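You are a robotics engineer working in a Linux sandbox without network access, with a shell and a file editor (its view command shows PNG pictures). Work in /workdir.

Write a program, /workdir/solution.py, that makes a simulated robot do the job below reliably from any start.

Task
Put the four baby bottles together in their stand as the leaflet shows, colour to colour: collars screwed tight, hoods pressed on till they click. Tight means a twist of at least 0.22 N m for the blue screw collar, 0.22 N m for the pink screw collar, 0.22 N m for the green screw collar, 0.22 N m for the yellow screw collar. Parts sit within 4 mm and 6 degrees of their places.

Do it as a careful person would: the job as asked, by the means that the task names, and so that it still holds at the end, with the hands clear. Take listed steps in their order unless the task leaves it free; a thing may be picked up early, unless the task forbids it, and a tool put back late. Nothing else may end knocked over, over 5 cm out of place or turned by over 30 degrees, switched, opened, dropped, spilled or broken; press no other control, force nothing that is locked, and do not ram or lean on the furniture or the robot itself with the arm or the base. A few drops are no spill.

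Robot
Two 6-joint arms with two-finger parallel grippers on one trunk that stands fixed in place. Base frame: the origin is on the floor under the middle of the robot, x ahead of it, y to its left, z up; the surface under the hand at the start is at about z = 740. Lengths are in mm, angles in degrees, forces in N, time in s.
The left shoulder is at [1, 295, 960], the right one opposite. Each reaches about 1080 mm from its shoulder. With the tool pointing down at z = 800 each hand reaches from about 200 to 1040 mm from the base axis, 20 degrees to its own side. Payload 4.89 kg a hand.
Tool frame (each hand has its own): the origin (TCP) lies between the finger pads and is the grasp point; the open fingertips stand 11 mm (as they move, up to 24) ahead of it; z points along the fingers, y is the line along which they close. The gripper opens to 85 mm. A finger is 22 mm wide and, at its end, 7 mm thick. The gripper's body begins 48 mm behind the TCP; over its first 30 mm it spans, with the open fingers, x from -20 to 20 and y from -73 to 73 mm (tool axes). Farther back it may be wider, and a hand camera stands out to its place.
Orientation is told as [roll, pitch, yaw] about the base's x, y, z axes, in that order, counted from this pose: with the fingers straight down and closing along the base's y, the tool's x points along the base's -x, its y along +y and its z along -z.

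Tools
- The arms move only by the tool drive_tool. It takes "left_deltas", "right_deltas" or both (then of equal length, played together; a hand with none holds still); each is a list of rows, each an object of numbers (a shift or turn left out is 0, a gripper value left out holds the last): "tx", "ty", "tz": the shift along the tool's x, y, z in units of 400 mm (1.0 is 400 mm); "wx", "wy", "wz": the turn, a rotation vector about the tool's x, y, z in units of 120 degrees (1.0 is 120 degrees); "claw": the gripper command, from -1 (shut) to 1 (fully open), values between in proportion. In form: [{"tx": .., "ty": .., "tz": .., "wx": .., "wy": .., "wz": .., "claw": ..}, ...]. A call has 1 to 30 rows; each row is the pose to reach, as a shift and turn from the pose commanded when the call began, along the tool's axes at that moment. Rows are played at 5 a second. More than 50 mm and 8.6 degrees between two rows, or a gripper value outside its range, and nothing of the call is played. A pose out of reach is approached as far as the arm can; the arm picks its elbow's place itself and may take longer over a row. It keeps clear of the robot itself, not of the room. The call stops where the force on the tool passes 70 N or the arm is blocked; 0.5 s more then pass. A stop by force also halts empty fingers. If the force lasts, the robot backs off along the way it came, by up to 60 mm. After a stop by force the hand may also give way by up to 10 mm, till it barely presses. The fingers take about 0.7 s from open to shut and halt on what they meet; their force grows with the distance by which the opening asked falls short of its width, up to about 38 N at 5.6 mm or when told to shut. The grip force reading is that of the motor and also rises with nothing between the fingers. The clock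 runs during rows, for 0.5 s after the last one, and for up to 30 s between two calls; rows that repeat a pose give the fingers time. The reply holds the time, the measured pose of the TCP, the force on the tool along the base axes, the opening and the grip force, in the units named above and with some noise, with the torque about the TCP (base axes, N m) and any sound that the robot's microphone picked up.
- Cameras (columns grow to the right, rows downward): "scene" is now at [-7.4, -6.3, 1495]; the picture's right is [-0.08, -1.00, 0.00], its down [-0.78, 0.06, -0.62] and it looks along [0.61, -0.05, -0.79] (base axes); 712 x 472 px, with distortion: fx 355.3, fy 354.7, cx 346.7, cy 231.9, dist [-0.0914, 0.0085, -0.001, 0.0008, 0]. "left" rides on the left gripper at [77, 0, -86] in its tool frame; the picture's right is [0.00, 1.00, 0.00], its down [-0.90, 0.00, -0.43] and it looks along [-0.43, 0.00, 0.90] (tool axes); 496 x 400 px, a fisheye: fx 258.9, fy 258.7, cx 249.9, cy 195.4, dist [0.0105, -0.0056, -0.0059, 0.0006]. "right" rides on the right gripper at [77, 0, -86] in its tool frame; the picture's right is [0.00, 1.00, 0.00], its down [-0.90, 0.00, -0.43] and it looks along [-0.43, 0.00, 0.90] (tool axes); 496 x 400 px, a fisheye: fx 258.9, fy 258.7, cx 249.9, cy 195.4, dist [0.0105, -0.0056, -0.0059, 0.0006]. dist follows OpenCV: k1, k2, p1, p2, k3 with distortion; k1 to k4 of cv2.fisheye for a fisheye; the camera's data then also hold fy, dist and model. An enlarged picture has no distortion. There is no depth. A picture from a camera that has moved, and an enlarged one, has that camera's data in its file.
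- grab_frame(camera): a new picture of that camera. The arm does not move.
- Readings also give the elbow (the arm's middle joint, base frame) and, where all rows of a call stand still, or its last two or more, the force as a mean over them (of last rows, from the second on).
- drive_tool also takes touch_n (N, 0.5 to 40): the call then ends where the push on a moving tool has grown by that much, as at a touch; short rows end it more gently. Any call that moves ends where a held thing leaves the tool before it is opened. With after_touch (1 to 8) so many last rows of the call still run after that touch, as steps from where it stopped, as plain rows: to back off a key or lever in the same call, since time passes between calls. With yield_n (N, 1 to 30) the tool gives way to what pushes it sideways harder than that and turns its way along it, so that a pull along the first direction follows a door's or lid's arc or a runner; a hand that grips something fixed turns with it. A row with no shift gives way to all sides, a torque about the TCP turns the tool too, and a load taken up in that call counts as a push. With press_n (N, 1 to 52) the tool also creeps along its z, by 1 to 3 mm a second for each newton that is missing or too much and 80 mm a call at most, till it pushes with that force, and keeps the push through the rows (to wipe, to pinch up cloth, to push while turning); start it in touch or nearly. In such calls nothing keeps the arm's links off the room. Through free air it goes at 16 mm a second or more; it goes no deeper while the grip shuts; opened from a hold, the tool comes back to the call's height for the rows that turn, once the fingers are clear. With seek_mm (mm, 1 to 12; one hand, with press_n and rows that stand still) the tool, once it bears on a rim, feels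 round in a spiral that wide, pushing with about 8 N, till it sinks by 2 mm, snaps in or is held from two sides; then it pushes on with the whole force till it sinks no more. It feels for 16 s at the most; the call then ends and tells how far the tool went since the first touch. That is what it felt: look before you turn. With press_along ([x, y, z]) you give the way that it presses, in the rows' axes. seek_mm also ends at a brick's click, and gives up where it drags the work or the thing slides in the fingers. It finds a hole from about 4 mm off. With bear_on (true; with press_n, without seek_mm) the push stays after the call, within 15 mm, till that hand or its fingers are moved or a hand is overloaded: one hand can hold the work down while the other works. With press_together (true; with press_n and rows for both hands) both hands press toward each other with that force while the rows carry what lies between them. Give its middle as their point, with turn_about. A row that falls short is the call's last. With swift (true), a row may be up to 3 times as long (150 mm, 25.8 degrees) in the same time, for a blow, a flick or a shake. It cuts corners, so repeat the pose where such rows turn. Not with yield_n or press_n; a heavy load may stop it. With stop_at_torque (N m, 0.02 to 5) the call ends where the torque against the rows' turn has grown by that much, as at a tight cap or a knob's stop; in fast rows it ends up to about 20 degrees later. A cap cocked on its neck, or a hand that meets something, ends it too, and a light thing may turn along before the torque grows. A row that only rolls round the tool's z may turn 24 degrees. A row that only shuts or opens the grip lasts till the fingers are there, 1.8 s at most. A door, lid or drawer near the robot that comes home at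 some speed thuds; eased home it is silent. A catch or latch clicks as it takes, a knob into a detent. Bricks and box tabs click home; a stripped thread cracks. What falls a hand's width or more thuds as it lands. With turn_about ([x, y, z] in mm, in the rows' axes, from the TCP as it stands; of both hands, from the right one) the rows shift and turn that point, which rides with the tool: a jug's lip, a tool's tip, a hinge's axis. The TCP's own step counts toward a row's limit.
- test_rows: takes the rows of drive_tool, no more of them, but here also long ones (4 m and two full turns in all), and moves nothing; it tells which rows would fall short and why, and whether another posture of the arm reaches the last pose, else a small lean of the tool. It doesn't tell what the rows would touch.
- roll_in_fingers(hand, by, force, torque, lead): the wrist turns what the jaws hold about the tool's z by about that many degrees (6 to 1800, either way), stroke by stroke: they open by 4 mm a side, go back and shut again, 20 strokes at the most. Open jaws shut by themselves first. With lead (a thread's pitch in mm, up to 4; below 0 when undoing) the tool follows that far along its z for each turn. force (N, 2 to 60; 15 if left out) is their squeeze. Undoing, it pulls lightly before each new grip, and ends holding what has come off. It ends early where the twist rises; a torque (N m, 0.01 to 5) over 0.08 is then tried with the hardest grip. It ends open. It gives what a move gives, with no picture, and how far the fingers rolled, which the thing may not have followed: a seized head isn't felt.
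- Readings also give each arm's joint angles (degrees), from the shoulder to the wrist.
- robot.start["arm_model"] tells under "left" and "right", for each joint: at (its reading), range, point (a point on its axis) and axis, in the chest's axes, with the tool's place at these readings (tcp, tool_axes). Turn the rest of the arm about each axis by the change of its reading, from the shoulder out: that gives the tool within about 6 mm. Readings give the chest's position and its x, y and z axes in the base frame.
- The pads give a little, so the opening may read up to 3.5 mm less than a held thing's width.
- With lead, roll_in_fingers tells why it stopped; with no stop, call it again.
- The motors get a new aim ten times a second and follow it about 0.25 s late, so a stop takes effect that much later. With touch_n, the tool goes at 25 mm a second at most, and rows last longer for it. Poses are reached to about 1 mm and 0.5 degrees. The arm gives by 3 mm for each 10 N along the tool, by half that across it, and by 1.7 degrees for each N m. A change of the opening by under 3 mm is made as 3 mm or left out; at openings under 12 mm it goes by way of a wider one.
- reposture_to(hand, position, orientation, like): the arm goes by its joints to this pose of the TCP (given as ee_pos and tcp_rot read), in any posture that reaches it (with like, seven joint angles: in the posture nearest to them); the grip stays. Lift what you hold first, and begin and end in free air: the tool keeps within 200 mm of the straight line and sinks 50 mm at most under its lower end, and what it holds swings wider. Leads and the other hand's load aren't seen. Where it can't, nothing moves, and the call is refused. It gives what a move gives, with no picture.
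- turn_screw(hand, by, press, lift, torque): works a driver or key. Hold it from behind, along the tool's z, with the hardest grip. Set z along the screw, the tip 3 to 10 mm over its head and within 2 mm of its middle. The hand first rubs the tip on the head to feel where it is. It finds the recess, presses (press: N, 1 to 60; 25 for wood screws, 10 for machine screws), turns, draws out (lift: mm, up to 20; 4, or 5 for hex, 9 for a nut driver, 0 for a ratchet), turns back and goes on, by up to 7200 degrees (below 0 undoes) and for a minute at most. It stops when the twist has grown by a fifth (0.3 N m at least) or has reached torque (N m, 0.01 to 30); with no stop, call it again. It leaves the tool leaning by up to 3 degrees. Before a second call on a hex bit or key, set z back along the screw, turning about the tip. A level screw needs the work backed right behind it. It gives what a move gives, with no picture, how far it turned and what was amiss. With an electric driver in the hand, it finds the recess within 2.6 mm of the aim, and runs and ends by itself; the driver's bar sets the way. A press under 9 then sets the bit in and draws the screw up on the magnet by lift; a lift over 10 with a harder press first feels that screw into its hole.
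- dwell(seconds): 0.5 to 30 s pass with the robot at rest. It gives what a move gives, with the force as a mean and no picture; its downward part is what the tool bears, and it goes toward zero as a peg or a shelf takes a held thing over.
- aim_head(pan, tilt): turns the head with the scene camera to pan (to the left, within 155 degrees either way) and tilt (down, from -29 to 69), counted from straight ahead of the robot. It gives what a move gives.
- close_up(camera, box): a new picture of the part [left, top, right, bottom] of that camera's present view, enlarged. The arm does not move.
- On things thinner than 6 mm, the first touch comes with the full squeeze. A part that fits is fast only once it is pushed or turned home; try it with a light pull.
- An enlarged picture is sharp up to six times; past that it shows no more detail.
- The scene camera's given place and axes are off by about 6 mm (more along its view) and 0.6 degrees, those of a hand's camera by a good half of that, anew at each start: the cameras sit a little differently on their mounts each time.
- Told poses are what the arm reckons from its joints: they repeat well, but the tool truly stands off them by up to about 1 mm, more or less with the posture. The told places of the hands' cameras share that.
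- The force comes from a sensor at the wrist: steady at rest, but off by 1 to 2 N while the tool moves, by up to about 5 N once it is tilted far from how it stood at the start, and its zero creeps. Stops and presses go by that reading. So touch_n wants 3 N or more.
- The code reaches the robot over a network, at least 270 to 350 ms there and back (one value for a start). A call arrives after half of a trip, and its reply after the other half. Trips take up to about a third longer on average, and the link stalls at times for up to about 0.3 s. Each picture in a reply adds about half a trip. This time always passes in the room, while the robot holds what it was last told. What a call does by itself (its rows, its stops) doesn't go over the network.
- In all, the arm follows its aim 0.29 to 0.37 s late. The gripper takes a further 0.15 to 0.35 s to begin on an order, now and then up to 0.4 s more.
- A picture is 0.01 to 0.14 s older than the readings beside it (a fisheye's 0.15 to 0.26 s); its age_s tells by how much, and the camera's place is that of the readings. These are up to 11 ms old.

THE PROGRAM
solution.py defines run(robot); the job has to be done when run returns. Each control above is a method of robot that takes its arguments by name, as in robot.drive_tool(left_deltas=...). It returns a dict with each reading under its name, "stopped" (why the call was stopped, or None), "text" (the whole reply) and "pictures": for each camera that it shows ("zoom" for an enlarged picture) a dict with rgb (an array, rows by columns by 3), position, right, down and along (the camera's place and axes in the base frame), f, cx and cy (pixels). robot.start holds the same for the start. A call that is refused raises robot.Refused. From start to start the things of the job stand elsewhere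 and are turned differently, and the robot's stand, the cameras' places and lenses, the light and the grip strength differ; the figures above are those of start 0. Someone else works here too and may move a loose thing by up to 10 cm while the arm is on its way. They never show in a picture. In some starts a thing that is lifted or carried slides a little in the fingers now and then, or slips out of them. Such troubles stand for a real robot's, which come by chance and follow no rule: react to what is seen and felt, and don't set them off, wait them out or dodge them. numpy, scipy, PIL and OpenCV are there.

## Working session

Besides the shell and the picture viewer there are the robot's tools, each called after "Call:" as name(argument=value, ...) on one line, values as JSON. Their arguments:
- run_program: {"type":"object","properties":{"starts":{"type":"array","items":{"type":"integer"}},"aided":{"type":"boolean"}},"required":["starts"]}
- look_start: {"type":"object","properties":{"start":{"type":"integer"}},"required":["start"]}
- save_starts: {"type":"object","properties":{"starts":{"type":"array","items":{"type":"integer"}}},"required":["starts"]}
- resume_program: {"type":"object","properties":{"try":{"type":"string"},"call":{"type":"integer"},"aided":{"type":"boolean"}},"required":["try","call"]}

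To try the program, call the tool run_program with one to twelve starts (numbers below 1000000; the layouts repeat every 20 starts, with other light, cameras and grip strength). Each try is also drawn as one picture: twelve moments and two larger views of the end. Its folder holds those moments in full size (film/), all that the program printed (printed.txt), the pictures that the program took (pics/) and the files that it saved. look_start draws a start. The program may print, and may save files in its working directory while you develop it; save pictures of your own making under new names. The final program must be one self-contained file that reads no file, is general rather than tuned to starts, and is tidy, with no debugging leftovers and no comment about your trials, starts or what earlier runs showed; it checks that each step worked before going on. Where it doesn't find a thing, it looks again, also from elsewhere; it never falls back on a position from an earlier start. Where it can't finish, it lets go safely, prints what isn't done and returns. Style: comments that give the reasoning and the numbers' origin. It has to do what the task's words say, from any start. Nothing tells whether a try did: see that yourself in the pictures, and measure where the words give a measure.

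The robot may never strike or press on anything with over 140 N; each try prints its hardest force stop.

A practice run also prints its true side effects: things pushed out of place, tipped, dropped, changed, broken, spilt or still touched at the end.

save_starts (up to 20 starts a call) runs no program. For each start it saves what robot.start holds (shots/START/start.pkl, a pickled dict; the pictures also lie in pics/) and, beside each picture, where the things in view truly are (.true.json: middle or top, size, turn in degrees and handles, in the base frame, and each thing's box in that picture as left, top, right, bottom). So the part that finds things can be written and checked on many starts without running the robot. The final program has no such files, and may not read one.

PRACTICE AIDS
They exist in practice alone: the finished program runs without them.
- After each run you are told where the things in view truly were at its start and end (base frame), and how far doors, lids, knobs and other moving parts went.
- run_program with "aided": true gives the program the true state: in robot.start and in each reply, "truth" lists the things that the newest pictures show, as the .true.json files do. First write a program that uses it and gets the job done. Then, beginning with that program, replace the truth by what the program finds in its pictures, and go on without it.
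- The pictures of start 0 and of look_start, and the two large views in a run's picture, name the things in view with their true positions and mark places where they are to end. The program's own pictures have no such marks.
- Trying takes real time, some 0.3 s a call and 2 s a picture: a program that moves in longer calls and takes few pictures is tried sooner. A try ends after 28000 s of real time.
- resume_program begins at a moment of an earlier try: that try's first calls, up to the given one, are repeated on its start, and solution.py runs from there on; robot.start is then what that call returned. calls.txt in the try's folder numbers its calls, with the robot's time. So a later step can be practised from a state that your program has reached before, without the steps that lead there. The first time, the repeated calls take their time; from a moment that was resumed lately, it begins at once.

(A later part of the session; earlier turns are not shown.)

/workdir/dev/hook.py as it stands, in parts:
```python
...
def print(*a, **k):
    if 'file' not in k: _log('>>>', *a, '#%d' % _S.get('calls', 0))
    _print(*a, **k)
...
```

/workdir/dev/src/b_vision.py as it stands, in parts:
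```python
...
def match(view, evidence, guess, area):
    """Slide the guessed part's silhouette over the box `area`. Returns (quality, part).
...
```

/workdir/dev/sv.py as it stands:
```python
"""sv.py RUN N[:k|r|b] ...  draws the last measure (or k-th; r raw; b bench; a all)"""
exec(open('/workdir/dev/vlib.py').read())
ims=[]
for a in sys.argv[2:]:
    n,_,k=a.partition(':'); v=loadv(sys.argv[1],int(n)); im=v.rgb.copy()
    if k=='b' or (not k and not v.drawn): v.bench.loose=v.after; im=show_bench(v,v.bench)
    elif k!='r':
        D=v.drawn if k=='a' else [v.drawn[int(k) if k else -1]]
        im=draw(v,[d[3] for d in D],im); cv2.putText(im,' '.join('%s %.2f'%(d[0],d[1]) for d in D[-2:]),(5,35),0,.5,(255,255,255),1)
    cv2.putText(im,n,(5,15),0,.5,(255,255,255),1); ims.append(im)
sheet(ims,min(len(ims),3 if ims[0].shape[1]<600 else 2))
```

```bash
cd /workdir; cut -c1-170 runs/014_start34/log.txt | sed -n '1,400p' | grep -v '^[0-9]* calibrate' | head -220
```

```text
5 update v2 n=12 {'teat': 3, 'vent': 2} 
5 update v3 n=20 {'blue bottle*': 1} 
66 update v13 n=12 {'green bottle*': 1, 'teat': 3, 'vent': 2} 
66 update v14 n=20 {} 
66 route none 
66 route blue bottle [831.3 128.1 797. ] t0.0 left slant 0 cost 49 -> blue seat #27 
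74 update v15 n=20 {} 
74    m 16 tried blue bottle [832.6 126.7 796.5] t0.3 d [ 0.1 -0.2 -0.5] s0.78 ERR [-0.4  0.7 -0.5] tt0
74    m 16 gauge blue bottle [832.5 126.7 796.8] t0.3 d [-0.1 -0.  -0.2] s0.77 ERR [-0.5  0.7 -0.2] tt0
74 route blue bottle [832.5 126.7 796.8] t0.3 left slant 0 cost 50 -> blue seat #30 
79    m 17 tried blue bottle [832.7 126.2 796.5] t0.3 d [ 0.2 -0.6 -0.3] s0.78 ERR [-0.3  0.2 -0.5] tt0
79    m 17 gauge blue bottle [832.6 126.2 796.7] t0.3 d [-0.1  0.  -0.3] s0.78 ERR [-0.4  0.2 -0.3] tt0
86 feel left short 0.1 off [-0.1 -0.6  0.1] F [0.1, 0.1, 0.6] 
88 grip left gap 47.5 f 34 F [-0.2, 0.2, 0.6] 
92    m 18 check_held blue bottle [766.4 119.3 846.8] t0.4 d [ 0.2  0.3 -0.2] s0.62 ERR [-0.6  0.3 -0.2] tt0
92    m 18 check_held blue bottle [766.4 119.3 846.8] t0.4 d [ 0.2  0.3 -0.2] s0.62 ERR [-0.6  0.3 -0.2] tt0
92    m 18 check_top blue ring [739.4 127.1 768. ] t1.1 d [ 0.5 -0.1 -0. ] s0.83 
98 feel left short -0.1 off [ 0.4  0.3 -0.1] F [0.6, 0.1, 0.8] 
103    m 19 put blue bottle [739.2 127.  806.8] t0.5 d [-0.1 -0.1 -0.2] s0.76 ERR [ 0.2 -0.  -0.2] tt0
103 route none 
103 route pink bottle [ 829.6 -393.7  790. ] t0.0 right slant 0 cost 51 -> pink seat #44 
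113 update v20 n=19 {'yellow bottle*': 1} 
113    m 21 tried pink bottle [ 820.9 -388.   796.6] t0.4 d [-2.4  2.8  6.6] s0.75 ERR [-0.1 -0.  -0.4] tt0
113    m 21 gauge pink bottle [ 820.9 -388.   796.8] t0.3 d [-0.1  0.1 -0.2] s0.75 ERR [-0.1  0.  -0.2] tt0
113 route pink bottle [ 820.9 -388.   796.8] t0.3 right slant 0 cost 51 -> pink seat #48 
118    m 22 tried pink bottle [ 820.9 -387.7  796.8] t0.2 d [ 0.   0.3 -0.1] s0.74 ERR [-0.1  0.3 -0.2] tt0
118    m 22 gauge pink bottle [ 820.9 -387.7  796.8] t0.2 d [-0.   0.  -0.2] s0.74 ERR [-0.1  0.3 -0.2] tt0
124 feel right short 0.6 off [-0.2 -0.6  0.6] F [0.5, 0.2, 0.8] 
127 grip right gap 47.9 f 35 F [0.6, 0.0, 3.2] 
132    m 23 check_held pink bottle [752.7  73.3 921.5] t0.2 d [-0.   0.4  0.7] s0.59 ERR [-0.3  0.3  0.5] tt0
132    m 23 check_held pink bottle [752.7  73.3 921.5] t0.2 d [-0.   0.4  0.7] s0.59 ERR [-0.3  0.3  0.5] tt0
132    m 23 check_top pink ring [740.3  48.5 768.5] t0.9 d [ 0.9 -0.7  0.5] s0.79 
138 feel right short -0.3 off [-0.4  0.1 -0.3] F [0.3, 0.0, 1.0] 
143    m 24 put pink bottle [740.1  48.4 806.8] t0.3 d [-0.1 -0.1 -0.7] s0.74 ERR [ 0.1  0.4 -0.2] tt0
143 route yellow bottle [ 981.5 -216.8  764.2] t90.0 right slant -115 cost 349 -> yellow yellow bottle [ 641.  -167.   773.2] t90.0 #62 (6.0s)
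154 update v25 n=18 {} 
154    m 26 tried yellow bottle [ 954.8 -229.7  789.8] t0.2 d [-0.5 -0.7 -0.2] s0.69 ERR [-0.2  0.3 -0.2] tt0
154    m 26 tried yellow bottle [ 954.8 -229.7  789.8] t0.2 d [-0.3 -0.2 -0.2] s0.69 ERR [-0.2  0.3 -0.2] tt0
154    m 26 tried yellow bottle [ 974.4 -212.7  763. ] t93.7 d [-0.7 -3.7 -1.2] s0.22 ERR [ 19.4  17.3 -27. ] tt0
154    m 26 tried yellow bottle [ 976.5 -217.2  760.9] t91.0 d [-1.9 -1.8 -3.3] s0.20 ERR [ 21.5  12.8 -29.1] tt0
154    m 26 gauge yellow bottle [ 954.8 -229.7  789.9] t0.2 d [-0.  -0.  -0.1] s0.69 ERR [-0.2  0.3 -0.1] tt0
154 route yellow bottle [ 954.8 -229.7  789.9] t0.2 right slant -20 cost 76 -> yellow seat #65 
161    m 27 tried yellow bottle [ 954.9 -229.7  789.7] t0.2 d [ 0.1 -0.  -0.1] s0.61 ERR [-0.1  0.3 -0.3] tt0
161    m 27 tried yellow bottle [ 954.9 -229.7  789.7] t0.2 d [-1.4  0.1 -0.3] s0.61 ERR [-0.1  0.3 -0.3] tt0
161    m 27 tried yellow bottle [ 983.  -235.7  767.5] t86.2 d [ 5.6 -0.4  3.3] s0.27 ERR [ 28.   -5.7 -22.5] tt0
161    m 27 tried yellow bottle [ 982.7 -225.4  768.1] t86.9 d [ 2.2 -1.9  3.9] s0.28 ERR [ 27.7   4.6 -21.9] tt0
161    m 27 gauge yellow bottle [ 954.8 -229.7  789.8] t0.2 d [-0.1  0.  -0.2] s0.61 ERR [-0.2  0.3 -0.2] tt0
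170 feel right short 0.2 off [ 0.  -0.3  0.2] F [0.5, 0.0, 1.0] 
172 grip right gap 47.2 f 34 F [0.5, 0.2, 1.0] 
177    m 28 check_held yellow bottle [767.2 -97.5 846.9] t1.2 d [0.2 0.5 0.8] s0.47 ERR [0.2 0.5 0.9] tt0
177    m 28 check_held yellow bottle [767.  -97.5 847. ] t1.5 d [-0.   0.5  0.9] s0.47 ERR [0.  0.5 1. ] tt0
177    m 28 check_top yellow ring [ 739.8 -107.6  768.4] t0.7 d [-0.4 -0.7  0.4] s0.79 
182 feel right short -0.1 off [ 0.6  0.3 -0.1] F [1.0, -0.3, 2.8] 
187    m 29 put yellow bottle [ 739.8 -106.7  807. ] t0.8 d [ 0.   0.8 -0.4] s0.68 ERR [ 0.8  0.3 -0. ] tt0
187 route none 
187 route green bottle [828.  -16.4 797. ] t0.0 right slant 0 cost 53 -> green seat #79 
192 update v30 n=17 {} 
192    m 31 tried green bottle [828.1 -16.1 797. ] t0.0 d [-1.  -1.4  0. ] s0.70 ERR [ 0.1 -0.1  0. ] tt0
192    m 31 gauge green bottle [828.1 -16.1 797. ] t0.0 d [0. 0. 0.] s0.70 ERR [ 0.1 -0.1  0. ] tt0
192 route green bottle [828.1 -16.1 797. ] t0.0 right slant 0 cost 53 -> green seat #82 
196    m 32 tried green bottle [828.4 -15.9 796.7] t0.2 d [ 0.3  0.2 -0.3] s0.77 ERR [ 0.4  0.1 -0.3] tt0
196    m 32 gauge green bottle [828.4 -15.9 796.8] t0.2 d [-0.  -0.  -0.2] s0.76 ERR [ 0.4  0.1 -0.2] tt0
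203 feel right short -0.2 off [-0.1 -0.7 -0.2] F [0.5, -0.1, 1.0] 
205 grip right gap 47.2 f 34 F [0.5, 0.0, 1.4] 
209    m 33 check_held green bottle [754.1  -4.1 922.2] t0.3 d [-0.4  0.1  0.1] s0.58 ERR [ 0.1 -0.1  0.2] tt0
209    m 33 check_held green bottle [754.1  -4.1 922.2] t0.3 d [-0.4  0.1  0.1] s0.58 ERR [ 0.1 -0.1  0.2] tt0
209    m 33 check_top green ring [740.2 -29.2 768.3] t0.8 d [ 0.4 -0.4  0.3] s0.87 
216 feel right short 0.2 off [-0.1 -0.   0.2] F [0.8, 0.4, 0.6] 
220    m 34 put green bottle [740.1 -28.7 807. ] t0.2 d [-0.1  0.6 -0.3] s0.74 ERR [0.1 0.3 0. ] tt0
220 >>> 220 s: the four bottles are in place #96
226 update v35 n=16 {} 
226 update v36 n=16 {} 
226 route none 
226 route vent [535.9 332.2 756. ] t0.0 left slant 0 cost 39 -> blue seat #99 
232 update v37 n=16 {} 
232    m 38 tried vent [538.3 331.8 755.1] t0.4 d [-0.2  0.2 -0.9] s0.75 ERR [ 0.3  0.8 -0.9] tt0
232    m 38 gauge vent [538.1 331.8 755.8] t0.2 d [-0.2 -0.  -0.2] s0.75 ERR [ 0.1  0.8 -0.2] tt0
232 route vent [538.1 331.8 755.8] t0.2 left slant 0 cost 39 -> blue seat #102 
235    m 39 tried vent [538.2 331.2 755.5] t0.4 d [ 0.2 -0.6 -0.3] s0.77 ERR [ 0.2  0.2 -0.5] tt0
235    m 39 gauge vent [538.1 331.2 755.8] t0.2 d [-0.2 -0.  -0.2] s0.77 ERR [ 0.1  0.2 -0.2] tt0
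241 feel left short -0.5 off [ 0.3 -0.5 -0.5] F [0.1, 0.0, 0.9] 
243 grip left gap 33.3 f 35 F [-0.4, -0.1, 0.8] 
247    m 40 check_held vent [766.6 120.6 898.6] t0.5 d [0.3 0.5 0.7] s0.62 ERR [-0.4 -0.4  0.6] tt0
247    m 40 check_held vent [766.4 120.7 898.8] t0.5 d [0.1 0.6 1. ] s0.62 ERR [-0.6 -0.3  0.8] tt0
247    m 40 check_top blue bottle [739.4 127.1 806.6] t0.6 d [ 0.2  0.1 -0.4] s0.67 ERR [ 0.4  0.1 -0.4] tt0
252 feel left short -0.5 off [-0.1  0.6 -0.5] F [-0.3, 0.2, 0.9] 
257    m 41 put vent [738.8 127.3 856.8] t0.4 d [-0.3  0.3 -0.2] s0.74 ERR [-0.2  0.3 -0.2] tt0
257 route none 
257 route vent [ 611. -312.  756.] t0.0 right slant 0 cost 41 -> yellow seat #116 
265 update v42 n=15 {'vent': 3} 
265    m 43 tried vent [ 611.4 -309.8  754.6] t0.1 d [ 0.4  0.3 -1.4] s0.74 ERR [ 0.4  0.2 -1.4] tt0
265    m 43 gauge vent [ 611.  -309.8  755.7] t0.2 d [-0.4 -0.  -0.3] s0.73 ERR [ 0.   0.2 -0.3] tt0
265 route vent [ 611.  -309.8  755.7] t0.2 right slant 0 cost 41 -> yellow seat #120 
269    m 44 tried vent [ 611.8 -309.5  755.8] t0.2 d [0.8 0.3 0.1] s0.75 ERR [ 0.8  0.5 -0.2] tt0
269    m 44 gauge vent [ 611.7 -309.5  755.9] t0.1 d [-0.1 -0.  -0.1] s0.75 ERR [ 0.7  0.5 -0.1] tt0
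274 feel right short -0.0 off [ 0.6  0.2 -0. ] F [0.0, 0.0, 0.9] 
276 grip right gap 33.3 f 35 F [0.3, 0.0, 1.0] 
281    m 45 check_held vent [766.1 -98.5 899.6] t1.3 d [-0.4  0.4  1.1] s0.61 ERR [1.1 0.5 0.6] tt2
281    m 45 check_held vent [765.8 -98.6 900. ] t1.5 d [-0.7  0.4  1.5] s0.62 ERR [0.8 0.4 1. ] tt2
281    m 45 check_top yellow bottle [ 739.8 -106.7  807. ] t0.2 d [-0.  -0.  -0.4] s0.66 ERR [ 0.8  0.3 -0. ] tt0
285 feel right short -0.7 off [ 0.7 -0.3 -0.7] F [0.2, 0.5, 1.1] 
290    m 46 put vent [ 740.2 -107.2  857.4] t0.3 d [ 0.5 -0.4  0.1] s0.75 ERR [ 0.2 -0.2  0.4] tt0
290 route none 
290 route vent [ 544.4 -113.4  756. ] t0.0 right slant 0 cost 42 -> green seat #134 
293 update v47 n=14 {'vent': 2} 
293    m 48 tried vent [ 546.7 -114.2  755.3] t0.1 d [ 0.3  0.3 -0.7] s0.76 ERR [ 0.7 -0.2 -0.7] tt0
293    m 48 gauge vent [ 546.6 -114.2  755.8] t0.1 d [-0.2  0.  -0.2] s0.75 ERR [ 0.6 -0.2 -0.2] tt0
293 route vent [ 546.6 -114.2  755.8] t0.1 right slant 0 cost 43 -> green seat #137 
297    m 49 tried vent [ 546.8 -113.7  756. ] t0.1 d [0.3 0.5 0.2] s0.74 ERR [0.8 0.3 0. ] tt0
297    m 49 gauge vent [ 546.8 -113.7  756. ] t0.1 d [0. 0. 0.] s0.74 ERR [0.8 0.3 0. ] tt0
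303 feel right short 0.4 off [ 0.1 -0.1  0.4] F [0.4, 0.0, 1.1] 
305 grip right gap 33.3 f 34 F [0.4, -0.1, 1.2] 
309    m 50 check_held vent [766.  -21.4 897.5] t0.3 d [-0.5  0.5  0.5] s0.62 ERR [1.  0.6 0.5] tt0
309    m 50 check_held vent [765.8 -21.4 897.8] t0.4 d [-0.7  0.5  0.8] s0.62 ERR [0.8 0.6 0.8] tt0
309    m 50 check_top green bottle [740.3 -28.9 807.1] t0.1 d [ 0.2 -0.2 -0.2] s0.62 ERR [0.3 0.1 0.1] tt0
314 feel right short -0.1 off [ 0.5 -0.3 -0.1] F [0.7, 0.2, 0.9] 
318    m 51 put vent [740.7 -29.4 857.4] t0.4 d [ 0.4 -0.5  0.1] s0.75 ERR [ 0.7 -0.4  0.4] tt0
318 route none 
318 route vent [710.9 398.2 756. ] t0.0 left slant 0 cost 44 -> pink seat #151 
327 update v52 n=13 {'vent': 1} 
327    m 53 tried vent [710.5 396.6 754.4] t0.4 d [ 0.4  0.3 -1.6] s0.74 ERR [ 0.5  0.6 -1.6] tt0
327    m 53 gauge vent [710.1 396.6 755.7] t0.2 d [-0.4 -0.  -0.3] s0.73 ERR [ 0.1  0.6 -0.3] tt0
327 route vent [710.1 396.6 755.7] t0.2 left slant 0 cost 45 -> pink seat #155 
330    m 54 tried vent [710.6 396.5 755.7] t0.4 d [ 0.5 -0.1 -0. ] s0.76 ERR [ 0.6  0.5 -0.3] tt0
330    m 54 gauge vent [710.5 396.5 755.9] t0.2 d [-0.1 -0.  -0.1] s0.75 ERR [ 0.5  0.5 -0.1] tt0
336 feel left short -0.2 off [-0.2 -0.3 -0.2] F [0.3, 0.5, 1.0] 
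338 grip left gap 33.3 f 34 F [0.0, 0.1, 0.9] 
343    m 55 check_held vent [765.7  41.2 896.9] t0.3 d [-0.6  0.7  0.5] s0.61 ERR [-0.3 -0.8 -0.1] tt0
343    m 55 check_held vent [765.4  41.3 897.3] t0.1 d [-0.9  0.8  0.8] s0.62 ERR [-0.6 -0.7  0.3] tt0
343    m 55 check_top pink bottle [738.5  49.  807.2] t0.6 d [-1.6  0.6 -0.3] s0.57 ERR [-1.5  1.   0.2] tt0
348 feel left short 0.3 off [0.  0.7 0.3] F [0.8, -0.1, 1.0] 
353    m 56 put vent [739.6  48.9 857. ] t0.4 d [ 1.   0.1 -0.5] s0.74 ERR [-0.4 -0.1  0. ] tt0
353 >>> 353 s: the four vents are in place #169
358 update v57 n=12 {} 
358 update v58 n=12 {} 
358 route none 
358 route teat [546.  238.1 765. ] t0.0 left slant 0 cost 40 -> blue seat #172 
364 update v59 n=12 {} 
364    m 60 tried teat [547.5 238.9 764.5] t0.6 d [ 2.3 -0.4 -0.5] s0.72 ERR [ 0.5  0.9 -0.5] tt0
364    m 60 gauge teat [547.3 239.  764.9] t0.4 d [-0.1  0.  -0.1] s0.72 ERR [ 0.3  1.  -0.1] tt0
364 route teat [547.3 239.  764.9] t0.4 left slant 0 cost 40 -> blue seat #175 
367    m 61 tried teat [547.4 238.1 765.1] t0.3 d [ 0.  -0.9  0.2] s0.75 ERR [0.4 0.1 0.1] tt0
367    m 61 gauge teat [547.4 238.1 765. ] t0.3 d [0. 0. 0.] s0.75 ERR [0.4 0.1 0. ] tt0
373 feel left short -0.1 off [ 0.2  0.1 -0.1] F [0.1, 0.2, 1.5] 
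373   ! 180 drive_tool stopped in row 2 (left hand): the held thing left the tool; the commanded pose is now the measured one []
375 grip left gap 24.1 f 4 F [0.0, 0.3, 1.6] 
380    m 62 check_held teat [766.2 119.8 918.8] t0.3 d [ 0.5 -0.  -0.8] s0.59 ERR [ 1.2 -0.2 -0.2] tt0
380    m 62 check_held teat [767.2 119.5 917.2] t1.4 d [ 1.5 -0.3 -2.4] s0.62 ERR [ 2.2 -0.5 -1.8] tt0
380    m 62 check_top vent [738.7 127.5 857.1] t0.3 d [-0.1  0.2  0.2] s0.70 ERR [-0.3  0.5  0.1] tt0
384 feel left short 0.8 off [ 0.1 -0.1  0.8] F [-0.1, 0.0, 3.2] 
386 grip left gap 38.9 f 0 F [-0.1, 0.4, 1.2] 
389    m 63 put teat [738.8 127.4 878.9] t0.4 d [ 0.1 -0.1 -0.1] s0.75 ERR [-0.2 -0.6 -0.1] tt0
389 route none 
389 route teat [ 614.4 -398.2  765. ] t0.0 right slant 0 cost 41 -> yellow seat #189 
397 update v64 n=11 {'teat': 3} 
397    m 65 tried teat [ 615.6 -395.6  763.8] t0.3 d [ 0.4  0.3 -1.2] s0.68 ERR [ 0.6 -0.6 -1.2] tt0
397    m 65 tried teat [ 615.6 -395.6  763.8] t0.3 d [ 0.5 -0.4 -1.2] s0.68 ERR [ 0.6 -0.6 -1.2] tt0
397    m 65 gauge teat [ 615.3 -395.3  764.8] t0.3 d [-0.3  0.3 -0.2] s0.68 ERR [ 0.3 -0.3 -0.2] tt0
397 route teat [ 615.3 -395.3  764.8] t0.3 right slant 0 cost 41 -> yellow seat #193 
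402    m 66 tried teat [ 615.8 -394.7  765.2] t0.2 d [0.4 0.6 0.4] s0.69 ERR [0.8 0.3 0.2] tt0
402    m 66 tried teat [ 615.8 -394.7  765.2] t0.2 d [-0.   0.1  0.2] s0.69 ERR [0.8 0.3 0.2] tt0
402    m 66 gauge teat [ 615.8 -394.8  765.1] t0.2 d [ 0.  -0.   0.1] s0.69 ERR [0.8 0.2 0.1] tt0
408 feel right short 0.0 off [-0.  -0.1  0. ] F [0.1, 0.1, 1.5] 
410 grip right gap 24.4 f 3 F [0.1, 0.0, 1.7] 
414    m 67 check_held teat [767.9 -99.2 919.2] t0.5 d [ 0.3  1.  -0.8] s0.55 ERR [0.9 0.8 0.2] tt1
414    m 67 check_held teat [769.2 -98.8 917.4] t2.0 d [ 1.6  1.4 -2.6] s0.59 ERR [ 2.2  1.2 -1.6] tt1
414    m 67 check_top vent [ 739.8 -106.9  857.5] t0.1 d [-0.4  0.2  0.1] s0.72 ERR [-0.2  0.1  0.5] tt0
419 feel right short 0.9 off [ 0.1 -0.   0.9] F [0.5, -0.4, 3.1] 
420 grip right gap 39.3 f 0 F [1.0, -0.2, 1.1] 
424    m 68 put teat [ 740.1 -107.3  879.2] t0.1 d [ 0.3 -0.4 -0.2] s0.69 ERR [ 1.1 -0.3  0.2] tt0
424 route none 
424 route teat [549.3  -6.2 765. ] t0.0 left slant 0 cost 44 -> pink seat #207 
432 update v69 n=10 {'pink collar': 2, 'teat': 2} 
432    m 70 tried teat [549.9  -5.6 763.9] t0.3 d [ 2.2 -0.2 -1.1] s0.69 ERR [-0.1  0.4 -1.1] tt0
432    m 70 tried teat [549.9  -5.6 763.9] t0.3 d [ 0.8 -0.5 -1.1] s0.69 ERR [-0.1  0.4 -1.1] tt0
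432    m 70 gauge teat [549.7  -5.5 764.8] t0.2 d [-0.2  0.2 -0.2] s0.68 ERR [-0.3  0.5 -0.2] tt0
432 route teat [549.7  -5.5 764.8] t0.2 left slant 0 cost 44 -> pink seat #211 
437    m 71 tried teat [549.8  -6.3 764.9] t0.3 d [ 0.1 -0.9  0.1] s0.73 ERR [-0.2 -0.3 -0.1] tt0
437    m 71 gauge teat [549.8  -6.3 765. ] t0.2 d [-0.  0. -0.] s0.72 ERR [-0.2 -0.3 -0. ] tt0
443 feel left short 0.1 off [ 0.5 -0.2  0.1] F [0.5, 0.3, 0.7] 
446 grip left gap 22.4 f 0 F [0.2, 0.1, 3.9] 
450    m 72 check_held teat [767.3  41.8 928.2] t0.4 d [ 1.  -0.2 -0.5] s0.60 ERR [ 0.3 -0.2 -0.8] tt0
450    m 72 check_held teat [768.2  41.5 926.8] t1.5 d [ 1.9 -0.5 -1.9] s0.62 ERR [ 1.2 -0.5 -2.2] tt0
450    m 72 check_top vent [739.1  48.8 857.2] t0.4 d [-0.6 -0.1 -0.2] s0.71 ERR [-0.9 -0.2  0.2] tt0
454 feel left short 0.3 off [ 0.4 -0.3  0.3] F [1.0, 0.7, 2.7] 
456 grip left gap 38.9 f 0 F [0.0, 0.4, 0.7] 
459    m 73 put teat [739.   48.7 878.8] t0.4 d [-0.1 -0.  -0.7] s0.73 ERR [-0.  -0.3 -0.2] tt0
459 route none 
459 route teat [646.4  54.  765. ] t0.0 left slant 0 cost 47 -> green seat #225 
462 update v74 n=9 {'pink collar': 2, 'teat': 1} 
462    m 75 tried teat [648.3  54.7 763.8] t0.5 d [ 2.5  0.2 -1.2] s0.73 ERR [ 0.3  0.7 -1.2] tt0
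462    m 75 gauge teat [648.   54.7 764.8] t0.3 d [-0.3  0.  -0.2] s0.72 ERR [-0.   0.7 -0.2] tt0
462 route teat [648.   54.7 764.8] t0.3 left slant 0 cost 47 -> green seat #228 
465    m 76 tried teat [648.3  53.5 764.6] t0.3 d [ 0.3 -1.2 -0.2] s0.74 ERR [ 0.3 -0.5 -0.4] tt0
465    m 76 gauge teat [648.2  53.6 764.9] t0.2 d [-0.1  0.  -0.1] s0.74 ERR [ 0.2 -0.4 -0.1] tt0
471 feel left short -0.4 off [ 0.6 -0.2 -0.4] F [0.0, 0.0, 0.9] 
473 grip left gap 24.4 f 4 F [-0.2, -0.3, 1.4] 
477    m 77 check_held teat [764.7 -43.6 929.2] t0.5 d [ 0.3 -0.3 -0.9] s0.57 ERR [ 0.7 -0.6 -0.8] tt1
477    m 77 check_held teat [765.5 -44.  927.9] t0.8 d [ 1.  -0.8 -2.2] s0.60 ERR [ 1.5 -1.  -2.1] tt1
477    m 77 check_top vent [739.3 -29.5 857.1] t0.2 d [-1.4 -0.1 -0.2] s0.67 ERR [-0.7 -0.5  0.1] tt0
482 feel left short 0.8 off [ 0.2 -0.3  0.8] F [0.2, -0.3, 2.6] 
484 grip left gap 38.9 f 0 F [0.0, 0.0, 1.3] 
486    m 78 put teat [739.5 -29.6 879. ] t0.4 d [ 0.2 -0.1 -0.3] s0.71 ERR [-0.5 -0.6 -0. ] tt0
486 >>> 486 s: the four teats are in place #242
492 update v79 n=8 {} 
492 update v80 n=8 {} 
492 route none 
492 route green collar [ 555.8 -190.3  757.5] t0.0 right slant 0 cost 42 -> green seat #245 
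497 update v81 n=8 {} 
497    m 82 tried green collar [ 556.8 -189.9  758.1] t0.4 d [-0.4 -0.7  0.6] s0.81 
497    m 82 gauge green collar [ 557.  -189.9  757.7] t0.3 d [0.1 0.  0.2] s0.81 
497 route green collar [ 557.  -189.9  757.7] t0.3 right slant 0 cost 42 -> green seat #248 
501    m 83 tried green collar [ 556.9 -189.9  758.6] t0.4 d [-0.   0.   0.8] s0.84 
501    m 83 gauge green collar [ 557.1 -189.8  758.2] t0.3 d [0.2 0.  0.7] s0.83 
507 feel right short 0.2 off [ 0.3 -0.1  0.2] F [0.3, 0.0, 1.7] 
509 grip right gap 47.2 f 35 F [0.4, -0.1, 1.5] 
514    m 84 check_held green collar [763.8 -15.5 922.7] t0.4 d [-0.3  0.8  0.1] s0.76 
514    m 84 check_held green collar [763.8 -15.5 922.7] t0.4 d [-0.3  0.8  0. ] s0.76 
514    m 84 check_top teat [740.4 -28.9 879.4] t0.4 d [0.8 0.7 0.1] s0.64 ERR [0.4 0.1 0.4] tt0
520 feel right short 0.4 off [0.2 0.2 0.3] F [0.3, 0.2, 1.7] 
```

```bash
cd /workdir; cat > dev/st.py <<'EOF'
"""st.py RUNGLOB... : statistics of logs"""
import sys,glob,re,numpy as np
from collections import defaultdict
D=defaultdict(list); F=defaultdict(list); G=defaultdict(list)
for g in sys.argv[1:]:
  for f in sorted(glob.glob(f'/workdir/runs/{g}/log.txt')):
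    last=None; seen={}
    for l in open(f):
        m=re.match(r'\d+ +m (\d+) (\w+) (?:\w+ )?(bottle|vent|teat|collar|hood|ring) \[(.*?)\] t([\d.]+) d \[(.*?)\] s([\d.]+)(?: ERR \[(.*?)\] tt(\d+))?',l)
        if m:
            n,who,kind,c,t,d,s,e,tt=m.groups(); last=(who,kind); k=(n,who,kind)
            row=(float(s),float(t),np.linalg.norm(np.array(d.split(),float)[:2]),np.linalg.norm(np.array(e.split(),float)[:2]) if e else np.nan,float(e.split()[2]) if e else np.nan,f.split('/')[-2]+':'+n)
            if k not in seen or row[0]>seen[k][0]: seen[k]=row
        m=re.match(r'\d+ feel \w+ short ([-\d.]+)',l)
        if m and last: F[last].append(float(m[1]))
        m=re.match(r'\d+ grip \w+ gap ([\d.]+) f (\d+)',l)
        if m and last and last[0]=='gauge': G[last[1]].append((float(m[1]),int(m[2])))
    for (n,who,kind),row in seen.items(): D[who,kind].append(row)
q=lambda a:'/'.join('%.2f'%x for x in np.nanpercentile(a,[0,50,100])) if np.isfinite(a).any() else '-'
for k in sorted(D):
    A=np.array([r[:5] for r in D[k]]); print('%-22s n%3d s %s (%s) tilt %s dxy %s err %s ez %s'%(' '.join(k),len(A),q(A[:,0]),D[k][A[:,0].argmin()][5],q(A[:,1]),q(A[:,2]),q(A[:,3]),q(A[:,4])))
for k in sorted(F): print('short',k,q(np.array(F[k])))
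for k in G: A=np.array(G[k]); print('grip',k,q(A[:,0]),q(A[:,1]))
EOF
python3 dev/st.py '014*'; grep -h -E '>>>|  !|pull_tight' runs/014_start{34,32,44,27}/log.txt | cut -c1-230 | grep -v 'are in place' | head -120
```

```text
check_held bottle      n 20 s 0.47/0.65/0.76 (014_start34:28) tilt 0.00/0.35/90.90 dxy 0.14/0.49/2.67 err 0.14/1.01/2.76 ez -2.10/-0.15/1.10
check_held collar      n 16 s 0.74/0.79/0.81 (014_start27:92) tilt 0.10/0.50/0.70 dxy 0.00/0.65/1.36 err 0.36/0.96/1.41 ez 0.10/0.70/1.50
check_held hood        n 24 s 0.44/0.56/0.79 (014_start32:126) tilt 0.20/5.20/12.60 dxy 0.00/2.34/4.92 err 1.33/3.59/5.38 ez -4.80/0.15/4.60
check_held teat        n 16 s 0.58/0.60/0.67 (014_start27:85) tilt 0.80/1.90/2.60 dxy 1.17/1.90/2.42 err 1.30/2.59/4.19 ez -3.10/-2.20/-1.40
check_held vent        n 19 s 0.55/0.64/0.70 (014_start27:48) tilt 0.00/0.70/6.80 dxy 0.20/0.58/1.20 err 0.22/0.89/1.52 ez -0.60/0.40/1.40
check_top bottle       n 16 s 0.57/0.62/0.69 (014_start27:63) tilt 0.10/0.40/0.90 dxy 0.00/0.37/1.71 err 0.30/0.81/1.80 ez -1.00/-0.20/0.30
check_top collar       n 55 s 0.41/0.67/0.76 (014_start34:173) tilt 0.10/0.90/4.00 dxy 0.00/0.71/2.22 err 0.41/0.78/1.49 ez -0.70/0.60/1.30
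check_top hood         n 16 s 0.60/0.62/0.65 (014_start27:139) tilt 3.50/3.95/4.30 dxy 0.10/0.36/0.85 err 0.58/1.02/1.92 ez -0.80/-0.30/-0.10
check_top ring         n 18 s 0.66/0.86/0.91 (014_start44:18) tilt 0.20/0.75/1.10 dxy 0.32/0.64/2.22 err - ez -
check_top teat         n 16 s 0.55/0.65/0.70 (014_start27:97) tilt 0.10/0.40/1.50 dxy 0.10/0.98/1.63 err 0.41/0.98/3.06 ez -0.50/0.10/0.40
check_top vent         n 16 s 0.66/0.70/0.72 (014_start32:81) tilt 0.00/0.20/0.40 dxy 0.14/0.34/1.84 err 0.14/0.83/1.84 ez -0.50/0.05/0.50
gauge bottle           n 36 s 0.60/0.74/0.81 (014_start27:20) tilt 0.00/0.20/90.10 dxy 0.00/0.10/0.82 err 0.10/0.82/1.55 ez -0.90/-0.20/0.60
gauge collar           n 32 s 0.76/0.81/0.85 (014_start44:102) tilt 0.10/0.40/14.70 dxy 0.00/0.10/0.22 err 0.20/0.64/1.49 ez 0.00/0.70/1.20
gauge hood             n 34 s 0.69/0.80/0.91 (014_start27:134) tilt 0.10/1.00/17.00 dxy 0.10/0.60/1.36 err 0.10/0.90/2.08 ez -0.50/-0.15/0.30
gauge teat             n 32 s 0.65/0.70/0.75 (014_start27:73) tilt 0.10/0.30/24.50 dxy 0.00/0.22/0.58 err 0.14/0.79/2.58 ez -0.30/-0.10/0.60
gauge vent             n 38 s 0.66/0.73/0.77 (014_start27:56) tilt 0.10/0.20/31.90 dxy 0.00/0.29/0.71 err 0.20/0.83/1.89 ez -0.50/-0.30/0.20
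put bottle             n 16 s 0.57/0.74/0.79 (014_start44:26) tilt 0.10/0.30/3.10 dxy 0.14/0.68/1.94 err 0.20/0.87/1.66 ez -0.80/-0.25/0.90
put collar             n 16 s 0.65/0.72/0.81 (014_start32:99) tilt 0.30/0.80/2.30 dxy 0.22/0.71/1.33 err 0.32/0.73/1.20 ez -0.40/1.00/1.30
put hood               n 19 s 0.59/0.69/0.73 (014_start27:158) tilt 0.20/4.50/13.30 dxy 0.20/0.54/1.61 err 0.63/0.91/1.94 ez -1.10/-0.70/0.10
put teat               n 16 s 0.68/0.71/0.75 (014_start27:86) tilt 0.10/0.30/5.30 dxy 0.10/0.22/2.62 err 0.20/0.97/1.61 ez -0.80/-0.05/0.90
put vent               n 16 s 0.69/0.73/0.75 (014_start27:64) tilt 0.20/0.40/0.50 dxy 0.10/0.64/1.60 err 0.20/0.79/1.86 ez -0.80/-0.25/0.40
tighten collar         n 32 s 0.63/0.67/0.70 (014_start32:108) tilt 0.10/0.30/0.50 dxy 0.00/0.95/2.93 err 0.36/1.63/2.47 ez 0.00/0.30/0.80
tried bottle           n 36 s 0.61/0.76/0.82 (014_start34:27) tilt 0.00/0.20/90.10 dxy 0.10/0.45/3.69 err 0.10/0.78/1.68 ez -2.40/-0.50/1.20
tried collar           n 32 s 0.77/0.81/0.85 (014_start34:87) tilt 0.20/0.60/14.50 dxy 0.00/0.43/1.10 err 0.22/0.60/1.41 ez 0.40/1.05/1.60
tried hood             n 75 s 0.49/0.77/0.91 (014_start34:150) tilt 0.10/6.10/18.90 dxy 0.10/1.04/3.80 err 0.41/1.35/2.64 ez -1.70/-0.80/-0.20
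tried teat             n 32 s 0.65/0.70/0.76 (014_start27:73) tilt 0.10/0.30/24.60 dxy 0.36/1.33/7.82 err 0.28/0.85/2.58 ez -2.00/-0.65/0.70
tried vent             n 38 s 0.68/0.74/0.78 (014_start27:42) tilt 0.10/0.30/32.10 dxy 0.14/0.55/1.65 err 0.14/0.92/2.06 ez -2.50/-1.00/0.80
short ('check_held', 'bottle') 0.20/0.25/0.30
short ('check_held', 'hood') 6.00/6.00/6.00
short ('check_held', 'vent') -0.80/-0.70/0.10
short ('check_top', 'bottle') -0.70/-0.15/1.60
short ('check_top', 'collar') -0.80/0.20/2.00
short ('check_top', 'hood') 1.20/1.80/2.60
short ('check_top', 'ring') -0.30/0.00/16.20
short ('check_top', 'teat') -0.30/0.30/1.00
short ('check_top', 'vent') 0.30/0.80/1.40
short ('gauge', 'bottle') -0.80/0.05/0.60
short ('gauge', 'collar') -0.90/0.10/0.50
short ('gauge', 'hood') -0.80/0.10/0.60
short ('gauge', 'teat') -0.40/0.05/0.60
short ('gauge', 'vent') -0.80/0.00/0.60
short ('tighten', 'collar') -0.50/0.10/0.70
short ('tried', 'hood') 0.00/0.00/0.60
grip bottle 47.10/47.55/48.10 29.00/36.50/40.00
grip vent 33.10/33.30/33.60 30.00/38.00/40.00
grip teat 22.40/24.35/32.50 0.00/4.00/5.00
grip collar 47.10/47.50/48.10 29.00/36.50/40.00
grip hood 44.60/45.30/45.70 11.00/15.00/17.00
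373   ! 180 drive_tool stopped in row 2 (left hand): the held thing left the tool; the commanded pose is now the measured one []
653   ! 325 roll_in_fingers the twist at the wrist rose to the torque asked for ['fingers rolled: 714.0', 'strokes: 7']
736 pull_tight 0.38 z 874.4 
743 >>> blue collar: 0.38 N m #340
763   ! 350 roll_in_fingers the twist at the wrist rose to the torque asked for ['fingers rolled: 717.0', 'strokes: 7']
844 pull_tight 0.38 z 875.6 
850 >>> pink collar: 0.38 N m #365
870   ! 375 roll_in_fingers the twist at the wrist rose to the torque asked for ['fingers rolled: 717.0', 'strokes: 7']
946 pull_tight 0.50 z 875.3 
953 >>> green collar: 0.50 N m #387
973   ! 397 roll_in_fingers the twist at the wrist rose to the torque asked for ['fingers rolled: 716.0', 'strokes: 7']
1050 pull_tight 0.46 z 875.3 
1057 >>> yellow collar: 0.46 N m #409
1106   ! 435 drive_tool stopped in row 7 (left hand): the force on the tool changed by as much as was asked; the commanded pose now li []
1109   ! 436 drive_tool  ['heard: snap']
1161 >>> 1161 s: the yellow hood looks different each time #463
1193 >>> 1193 s: the yellow hood looks different each time #480
1226 >>> 1226 s: the yellow hood looks different each time #497
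1259 >>> 1259 s: the yellow hood looks different each time #514
1309   ! 542 drive_tool  ['heard: snap']
1347   ! 565 drive_tool  ['heard: snap']
1393   ! 590 drive_tool stopped in row 7 (left hand): the force on the tool changed by as much as was asked; the commanded pose now li []
1396   ! 591 drive_tool  ['heard: snap']
1404 >>> All four bottles are assembled. #593
671   ! 345 roll_in_fingers the twist at the wrist rose to the torque asked for ['fingers rolled: 718.0', 'strokes: 7']
749 pull_tight 0.54 z 875.4 
756 >>> blue collar: 0.54 N m #357
778   ! 367 roll_in_fingers the twist at the wrist rose to the torque asked for ['fingers rolled: 716.0', 'strokes: 7']
865 pull_tight 0.50 z 874.9 
872 >>> pink collar: 0.50 N m #388
903   ! 400 roll_in_fingers the twist at the wrist rose to the torque asked for ['fingers rolled: 716.0', 'strokes: 7']
987 pull_tight 0.35 z 874.6 
994 >>> green collar: 0.35 N m #418
1015   ! 428 roll_in_fingers the twist at the wrist rose to the torque asked for ['fingers rolled: 718.0', 'strokes: 7']
1099 pull_tight 0.51 z 876.0 
1106 >>> yellow collar: 0.51 N m #446
1162 >>> 1162 s: the yellow hood looks different each time #476
1191 >>> 1191 s: the yellow hood looks different each time #493
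1256 >>> 1256 s: the yellow hood looks different each time #530
1304   ! 559 drive_tool stopped in row 7 (right hand): the force on the tool changed by as much as was asked; the commanded pose now l []
1307   ! 560 drive_tool  ['heard: snap']
1346   ! 582 drive_tool stopped in row 7 (right hand): the force on the tool changed by as much as was asked; the commanded pose now l []
1349   ! 583 drive_tool  ['heard: snap']
1394   ! 607 drive_tool  ['heard: snap']
1432   ! 629 drive_tool stopped in row 7 (left hand): the force on the tool changed by as much as was asked; the commanded pose now li []
1434   ! 630 drive_tool  ['heard: snap']
1441 >>> All four bottles are assembled. #632
151   ! 58 drive_tool stopped in row 4 (right hand): the force on the tool changed by as much as was asked; the commanded pose now l []
160   ! 63 drive_tool stopped in row 4 (right hand): the force on the tool changed by as much as was asked; the commanded pose now l []
498   ! 222 drive_tool stopped in row 2 (left hand): the held thing left the tool; the commanded pose is now the measured one []
795   ! 369 roll_in_fingers the twist at the wrist rose to the torque asked for ['fingers rolled: 716.0', 'strokes: 7']
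876 pull_tight 0.40 z 874.4 
883 >>> blue collar: 0.40 N m #384
903   ! 394 roll_in_fingers the twist at the wrist rose to the torque asked for ['fingers rolled: 709.0', 'strokes: 7']
980 pull_tight 0.44 z 876.2 
988 >>> pink collar: 0.44 N m #406
1008   ! 416 roll_in_fingers the twist at the wrist rose to the torque asked for ['fingers rolled: 720.0', 'strokes: 7']
1087 pull_tight 0.48 z 874.3 
1095 >>> green collar: 0.48 N m #428
1116   ! 438 roll_in_fingers the twist at the wrist rose to the torque asked for ['fingers rolled: 721.0', 'strokes: 7']
1199 pull_tight 0.36 z 875.9 
1207 >>> yellow collar: 0.36 N m #453
1254   ! 478 drive_tool stopped in row 7 (left hand): the force on the tool changed by as much as was asked; the commanded pose now li []
1257   ! 479 drive_tool  ['heard: snap']
1300   ! 502 drive_tool stopped in row 7 (right hand): the force on the tool changed by as much as was asked; the commanded pose now l []
1303   ! 503 drive_tool  ['heard: snap']
1359   ! 529 drive_tool  ['heard: snap']
1403   ! 552 drive_tool stopped in row 7 (right hand): the force on the tool changed by as much as was asked; the commanded pose now l []
1406   ! 553 drive_tool  ['heard: snap']
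1414 >>> All four bottles are assembled. #555
749   ! 356 roll_in_fingers the twist at the wrist rose to the torque asked for ['fingers rolled: 721.0', 'strokes: 7']
829 pull_tight 0.54 z 875.3 
836 >>> blue collar: 0.54 N m #368
856   ! 378 roll_in_fingers the twist at the wrist rose to the torque asked for ['fingers rolled: 711.0', 'strokes: 7']
934 pull_tight 0.62 z 875.4 
942 >>> pink collar: 0.62 N m #390
962   ! 400 roll_in_fingers the twist at the wrist rose to the torque asked for ['fingers rolled: 715.0', 'strokes: 7']
1052 pull_tight 0.43 z 875.1 
1059 >>> green collar: 0.43 N m #421
1081   ! 431 roll_in_fingers the twist at the wrist rose to the torque asked for ['fingers rolled: 716.0', 'strokes: 7']
1172 pull_tight 0.51 z 875.3 
1180 >>> yellow collar: 0.51 N m #452
1226   ! 477 drive_tool stopped in row 7 (right hand): the force on the tool changed by as much as was asked; the commanded pose now l []
1229   ! 478 drive_tool  ['heard: snap']
1274   ! 503 drive_tool  ['heard: snap']
1304 >>> 1304 s: the left arm has no clear way to [ 673. -276.  951.] #516
1324   ! 527 drive_tool stopped in row 6 (left hand): the force on the tool changed by as much as was asked; the commanded pose now li []
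1372   ! 551 drive_tool stopped in row 7 (right hand): the force on the tool changed by as much as was asked; the commanded pose now l []
1375   ! 552 drive_tool  ['heard: snap']
1423   ! 576 drive_tool  ['heard: snap']
1431 >>> All four bottles are assembled. #578
```

```bash
cd /workdir; grep -n 'hood' runs/014_start34/log.txt | cut -c1-150 | sed -n '1,60p'
```

```text
327:1069 route blue hood [825.3 385.8 770. ] t0.0 left slant 0 cost 47 -> blue seat #414 
329:1075    m 120 tried blue hood [827.9 386.6 769.5] t0.4 d [ 1.   0.6 -0.5] s0.90 ERR [-0.1  0.6 -0.5] tt0
330:1075    m 120 gauge blue hood [827.8 386.6 769.8] t0.4 d [-0.1  0.  -0.2] s0.90 ERR [-0.2  0.6 -0.2] tt0
331:1075 route blue hood [827.8 386.6 769.8] t0.4 left slant 0 cost 47 -> blue seat #417 
332:1078    m 121 tried blue hood [829.1 386.4 769.3] t2.5 d [ 1.3 -0.2 -0.5] s0.84 ERR [ 1.1  0.4 -0.7] tt0
333:1078    m 121 gauge blue hood [828.6 386.3 770. ] t1.2 d [-0.5 -0.1 -0. ] s0.81 ERR [ 0.6  0.3 -0. ] tt0
336:1091    m 122 check_held blue hood [767.9 122.9 934.8] t0.9 d [0.6 0.7 1. ] s0.45 ERR [ 0.9 -0.1 -0.2] tt2
337:1091    m 122 check_held blue hood [768.3 122.7 934.5] t4.5 d [1.  0.5 0.7] s0.56 ERR [ 1.3 -0.3 -0.5] tt2
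340:1101    m 123 put blue hood [739.8 128.4 882.7] t4.9 d [ 0.5  0.3 -0.3] s0.64 ERR [-0.2 -0.6 -0.3] tt0
341:1103    m 124 check_top blue hood [740.3 128.4 882.9] t3.5 d [ 0.5  0.  -0.1] s0.62 ERR [ 0.3 -0.6 -0.1] tt0
347:1112 route yellow hood [ 830.3 -221.1  770. ] t0.0 right slant 0 cost 48 -> yellow seat #437 
349:1121    m 126 tried yellow hood [ 828.1 -220.   769.5] t0.3 d [ 1.5  0.2 -0.5] s0.87 
350:1121    m 126 gauge yellow hood [ 828.  -220.   769.8] t0.4 d [-0.1 -0.  -0.2] s0.87 
351:1121 route yellow hood [ 828.  -220.   769.8] t0.4 right slant 0 cost 48 -> yellow seat #441 
352:1124    m 127 tried yellow hood [ 829.8 -219.7  769.2] t4.0 d [ 1.8  0.3 -0.6] s0.78 
353:1124    m 127 gauge yellow hood [ 828.7 -219.7  771. ] t2.0 d [-1.1 -0.  -0.6] s0.74 
356:1137    m 128 check_held yellow hood [767.4 -97.9 934.3] t1.8 d [0.8 1.2 0.1] s0.45 
357:1137    m 128 check_held yellow hood [770.5 -96.8 931.1] t7.2 d [ 3.8  2.3 -3.1] s0.47 
360:1146    m 129 put yellow hood [ 739.5 -106.1  882. ] t13.3 d [ 0.5 -0.1 -1.3] s0.72 
361:1146 route yellow hood [ 739.5 -106.1  882. ] t13.3 right slant 0 cost 50 -> yellow seat #455 
362:1150    m 130 tried yellow hood [ 740.8 -105.6  882.6] t7.6 d [1.3 0.5 0.6] s0.60 
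363:1150 route yellow hood [ 740.8 -105.6  882.6] t7.6 right slant 0 cost 48 -> yellow seat #457 
364:1154    m 131 tried yellow hood [ 739.8 -105.7  880.9] t11.0 d [-1.  -0.2 -1.7] s0.73 
365:1154 route yellow hood [ 739.8 -105.7  880.9] t11.0 right slant 0 cost 50 -> yellow seat #459 
366:1156    m 132 tried yellow hood [ 740.4 -105.4  882.7] t10.6 d [0.6 0.4 1.7] s0.57 
367:1156 route yellow hood [ 740.4 -105.4  882.7] t10.6 right slant 0 cost 49 -> yellow seat #461 
368:1161    m 133 tried yellow hood [ 739.7 -105.7  881.1] t8.5 d [-0.7 -0.4 -1.6] s0.77 
369:1161 >>> 1161 s: the yellow hood looks different each time #463
373:1170 route yellow hood [ 739.7 -105.7  881.1] t8.5 right slant 0 cost 49 -> yellow seat #469 
375:1178    m 138 tried yellow hood [ 739.7 -106.   880.8] t10.1 d [ 0.  -0.3 -0.2] s0.78 
376:1178 route yellow hood [ 739.7 -106.   880.8] t10.1 right slant 0 cost 49 -> yellow seat #472 
377:1182    m 139 tried yellow hood [ 740.4 -105.7  882.9] t6.5 d [0.7 0.3 2.1] s0.59 
378:1182 route yellow hood [ 740.4 -105.7  882.9] t6.5 right slant 0 cost 48 -> yellow seat #474 
379:1185    m 140 tried yellow hood [ 739.2 -106.2  882.9] t0.1 d [-1.2 -0.4 -0.1] s0.70 
380:1185 route yellow hood [ 739.2 -106.2  882.9] t0.1 right slant 0 cost 45 -> yellow seat #476 
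381:1189    m 141 tried yellow hood [ 739.8 -105.9  882.9] t6.1 d [0.6 0.3 0.1] s0.65 
382:1189 route yellow hood [ 739.8 -105.9  882.9] t6.1 right slant 0 cost 47 -> yellow seat #478 
383:1193    m 142 tried yellow hood [ 739.4 -106.3  882.7] t0.4 d [-0.4 -0.5 -0.2] s0.71 
384:1193 >>> 1193 s: the yellow hood looks different each time #480
388:1202 route yellow hood [ 739.4 -106.3  882.7] t0.4 right slant 0 cost 46 -> yellow seat #486 
390:1209    m 147 tried yellow hood [ 739.6 -106.1  880.9] t10.9 d [ 0.3  0.3 -1.9] s0.78 
391:1209 route yellow hood [ 739.6 -106.1  880.9] t10.9 right slant 0 cost 50 -> yellow seat #489 
392:1212    m 148 tried yellow hood [ 740.3 -105.4  882.8] t10.8 d [0.7 0.6 2. ] s0.58 
393:1212 route yellow hood [ 740.3 -105.4  882.8] t10.8 right slant 0 cost 49 -> yellow seat #491 
394:1216    m 149 tried yellow hood [ 740.  -105.7  881.1] t8.2 d [-0.3 -0.3 -1.7] s0.80 
395:1216 route yellow hood [ 740.  -105.7  881.1] t8.2 right slant 0 cost 49 -> yellow seat #493 
396:1219    m 150 tried yellow hood [ 742.1 -103.8  881.2] t3.8 d [2.1 1.9 0.1] s0.49 
397:1219 route yellow hood [ 742.1 -103.8  881.2] t3.8 right slant 0 cost 49 -> yellow seat #495 
398:1226    m 151 tried yellow hood [ 740.  -106.8  882.8] t8.1 d [-2.2 -3.1  1.6] s0.61 
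399:1226 >>> 1226 s: the yellow hood looks different each time #497
403:1236 route yellow hood [ 740.  -106.8  882.8] t8.1 right slant 0 cost 50 -> yellow seat #503 
405:1244    m 156 tried yellow hood [ 739.2 -106.6  882.4] t5.3 d [-0.8  0.3 -0.4] s0.68 
406:1244 route yellow hood [ 739.2 -106.6  882.4] t5.3 right slant 0 cost 49 -> yellow seat #506 
407:1249    m 157 tried yellow hood [ 740.2 -106.7  880.9] t11.4 d [ 1.  -0.1 -1.5] s0.69 
408:1249 route yellow hood [ 740.2 -106.7  880.9] t11.4 right slant 0 cost 51 -> yellow seat #508 
409:1252    m 158 tried yellow hood [ 740.5 -107.2  882.8] t8.8 d [ 0.4 -0.5  1.9] s0.59 
410:1252 route yellow hood [ 740.5 -107.2  882.8] t8.8 right slant 0 cost 50 -> yellow seat #510 
411:1256    m 159 tried yellow hood [ 739.7 -106.7  882.2] t1.5 d [-0.8  0.5 -0.6] s0.72 
412:1256 route yellow hood [ 739.7 -106.7  882.2] t1.5 right slant 0 cost 47 -> yellow seat #512 
413:1259    m 160 tried yellow hood [ 739.5 -106.3  882.1] t14.2 d [-0.2  0.4 -0.1] s0.61 
```

```bash
cd /workdir; time python3 dev/bundle.py hood '014*'; python3 dev/bundle.py collar '014*'
```

```text
65 [('start27', 'left'), ('start27', 'right'), ('start32', 'left'), ('start32', 'right'), ('start34', 'left'), ('start34', 'right'), ('start44', 'left'), ('start44', 'right')]
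[[(24.15, 0.06), (23.99, 28.59), (15.02, 44.47), (12.0, 46.0)]] [-0.03  0.44 -0.07  0.1   0.12  0.51 -0.31  0.15] med 0.059901096700694774
 loop 0 trust 0.77
creases [(24.1, 0.3, 0.87), (24.1, 7.3, 0.61), (24.1, 13.8, 0.66), (24.0, 28.3, 0.79), (21.9, 32.3, 0.29), (13.4, 45.3, 0.39)]
130 [('start27', 'left'), ('start27', 'right'), ('start32', 'left'), ('start32', 'right'), ('start34', 'left'), ('start34', 'right'), ('start44', 'left'), ('start44', 'right')]
real	0m10.282s
user	0m10.769s
sys	0m1.566s
Traceback (most recent call last):
  File "/workdir/dev/bundle.py", line 35, in <module>
    for S in A: observe(S,reach)
                ~~~~~~~^^^^^^^^^
  File "/workdir/dev/bundle.py", line 25, in observe
    st,ac=edge_strength(v,p.colour,pixels+steps[:,None,None]*normals,normals,outer,max(.18*scale,.8))
          ~~~~~~~~~~~~~^^^^^^^^^^^^^^^^^^^^^^^^^^^^^^^^^^^^^^^^^^^^^^^^^^^^^^^^^^^^^^^^^^^^^^^^^^^^^^
  File "src", line 412, in edge_strength
  File "src", line 412, in <genexpr>
  File "src", line 273, in sample
cv2.error: OpenCV(4.12.0) /io/opencv/modules/imgproc/src/imgwarp.cpp:1703: error: (-215:Assertion failed) !_map1.empty() in function 'remap'
```

```bash
cd /workdir; python3 dev/sv.py 014_start34 121:r 127:r 128:r 129:r 123:r 124:r
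```

```text
(no output)
```

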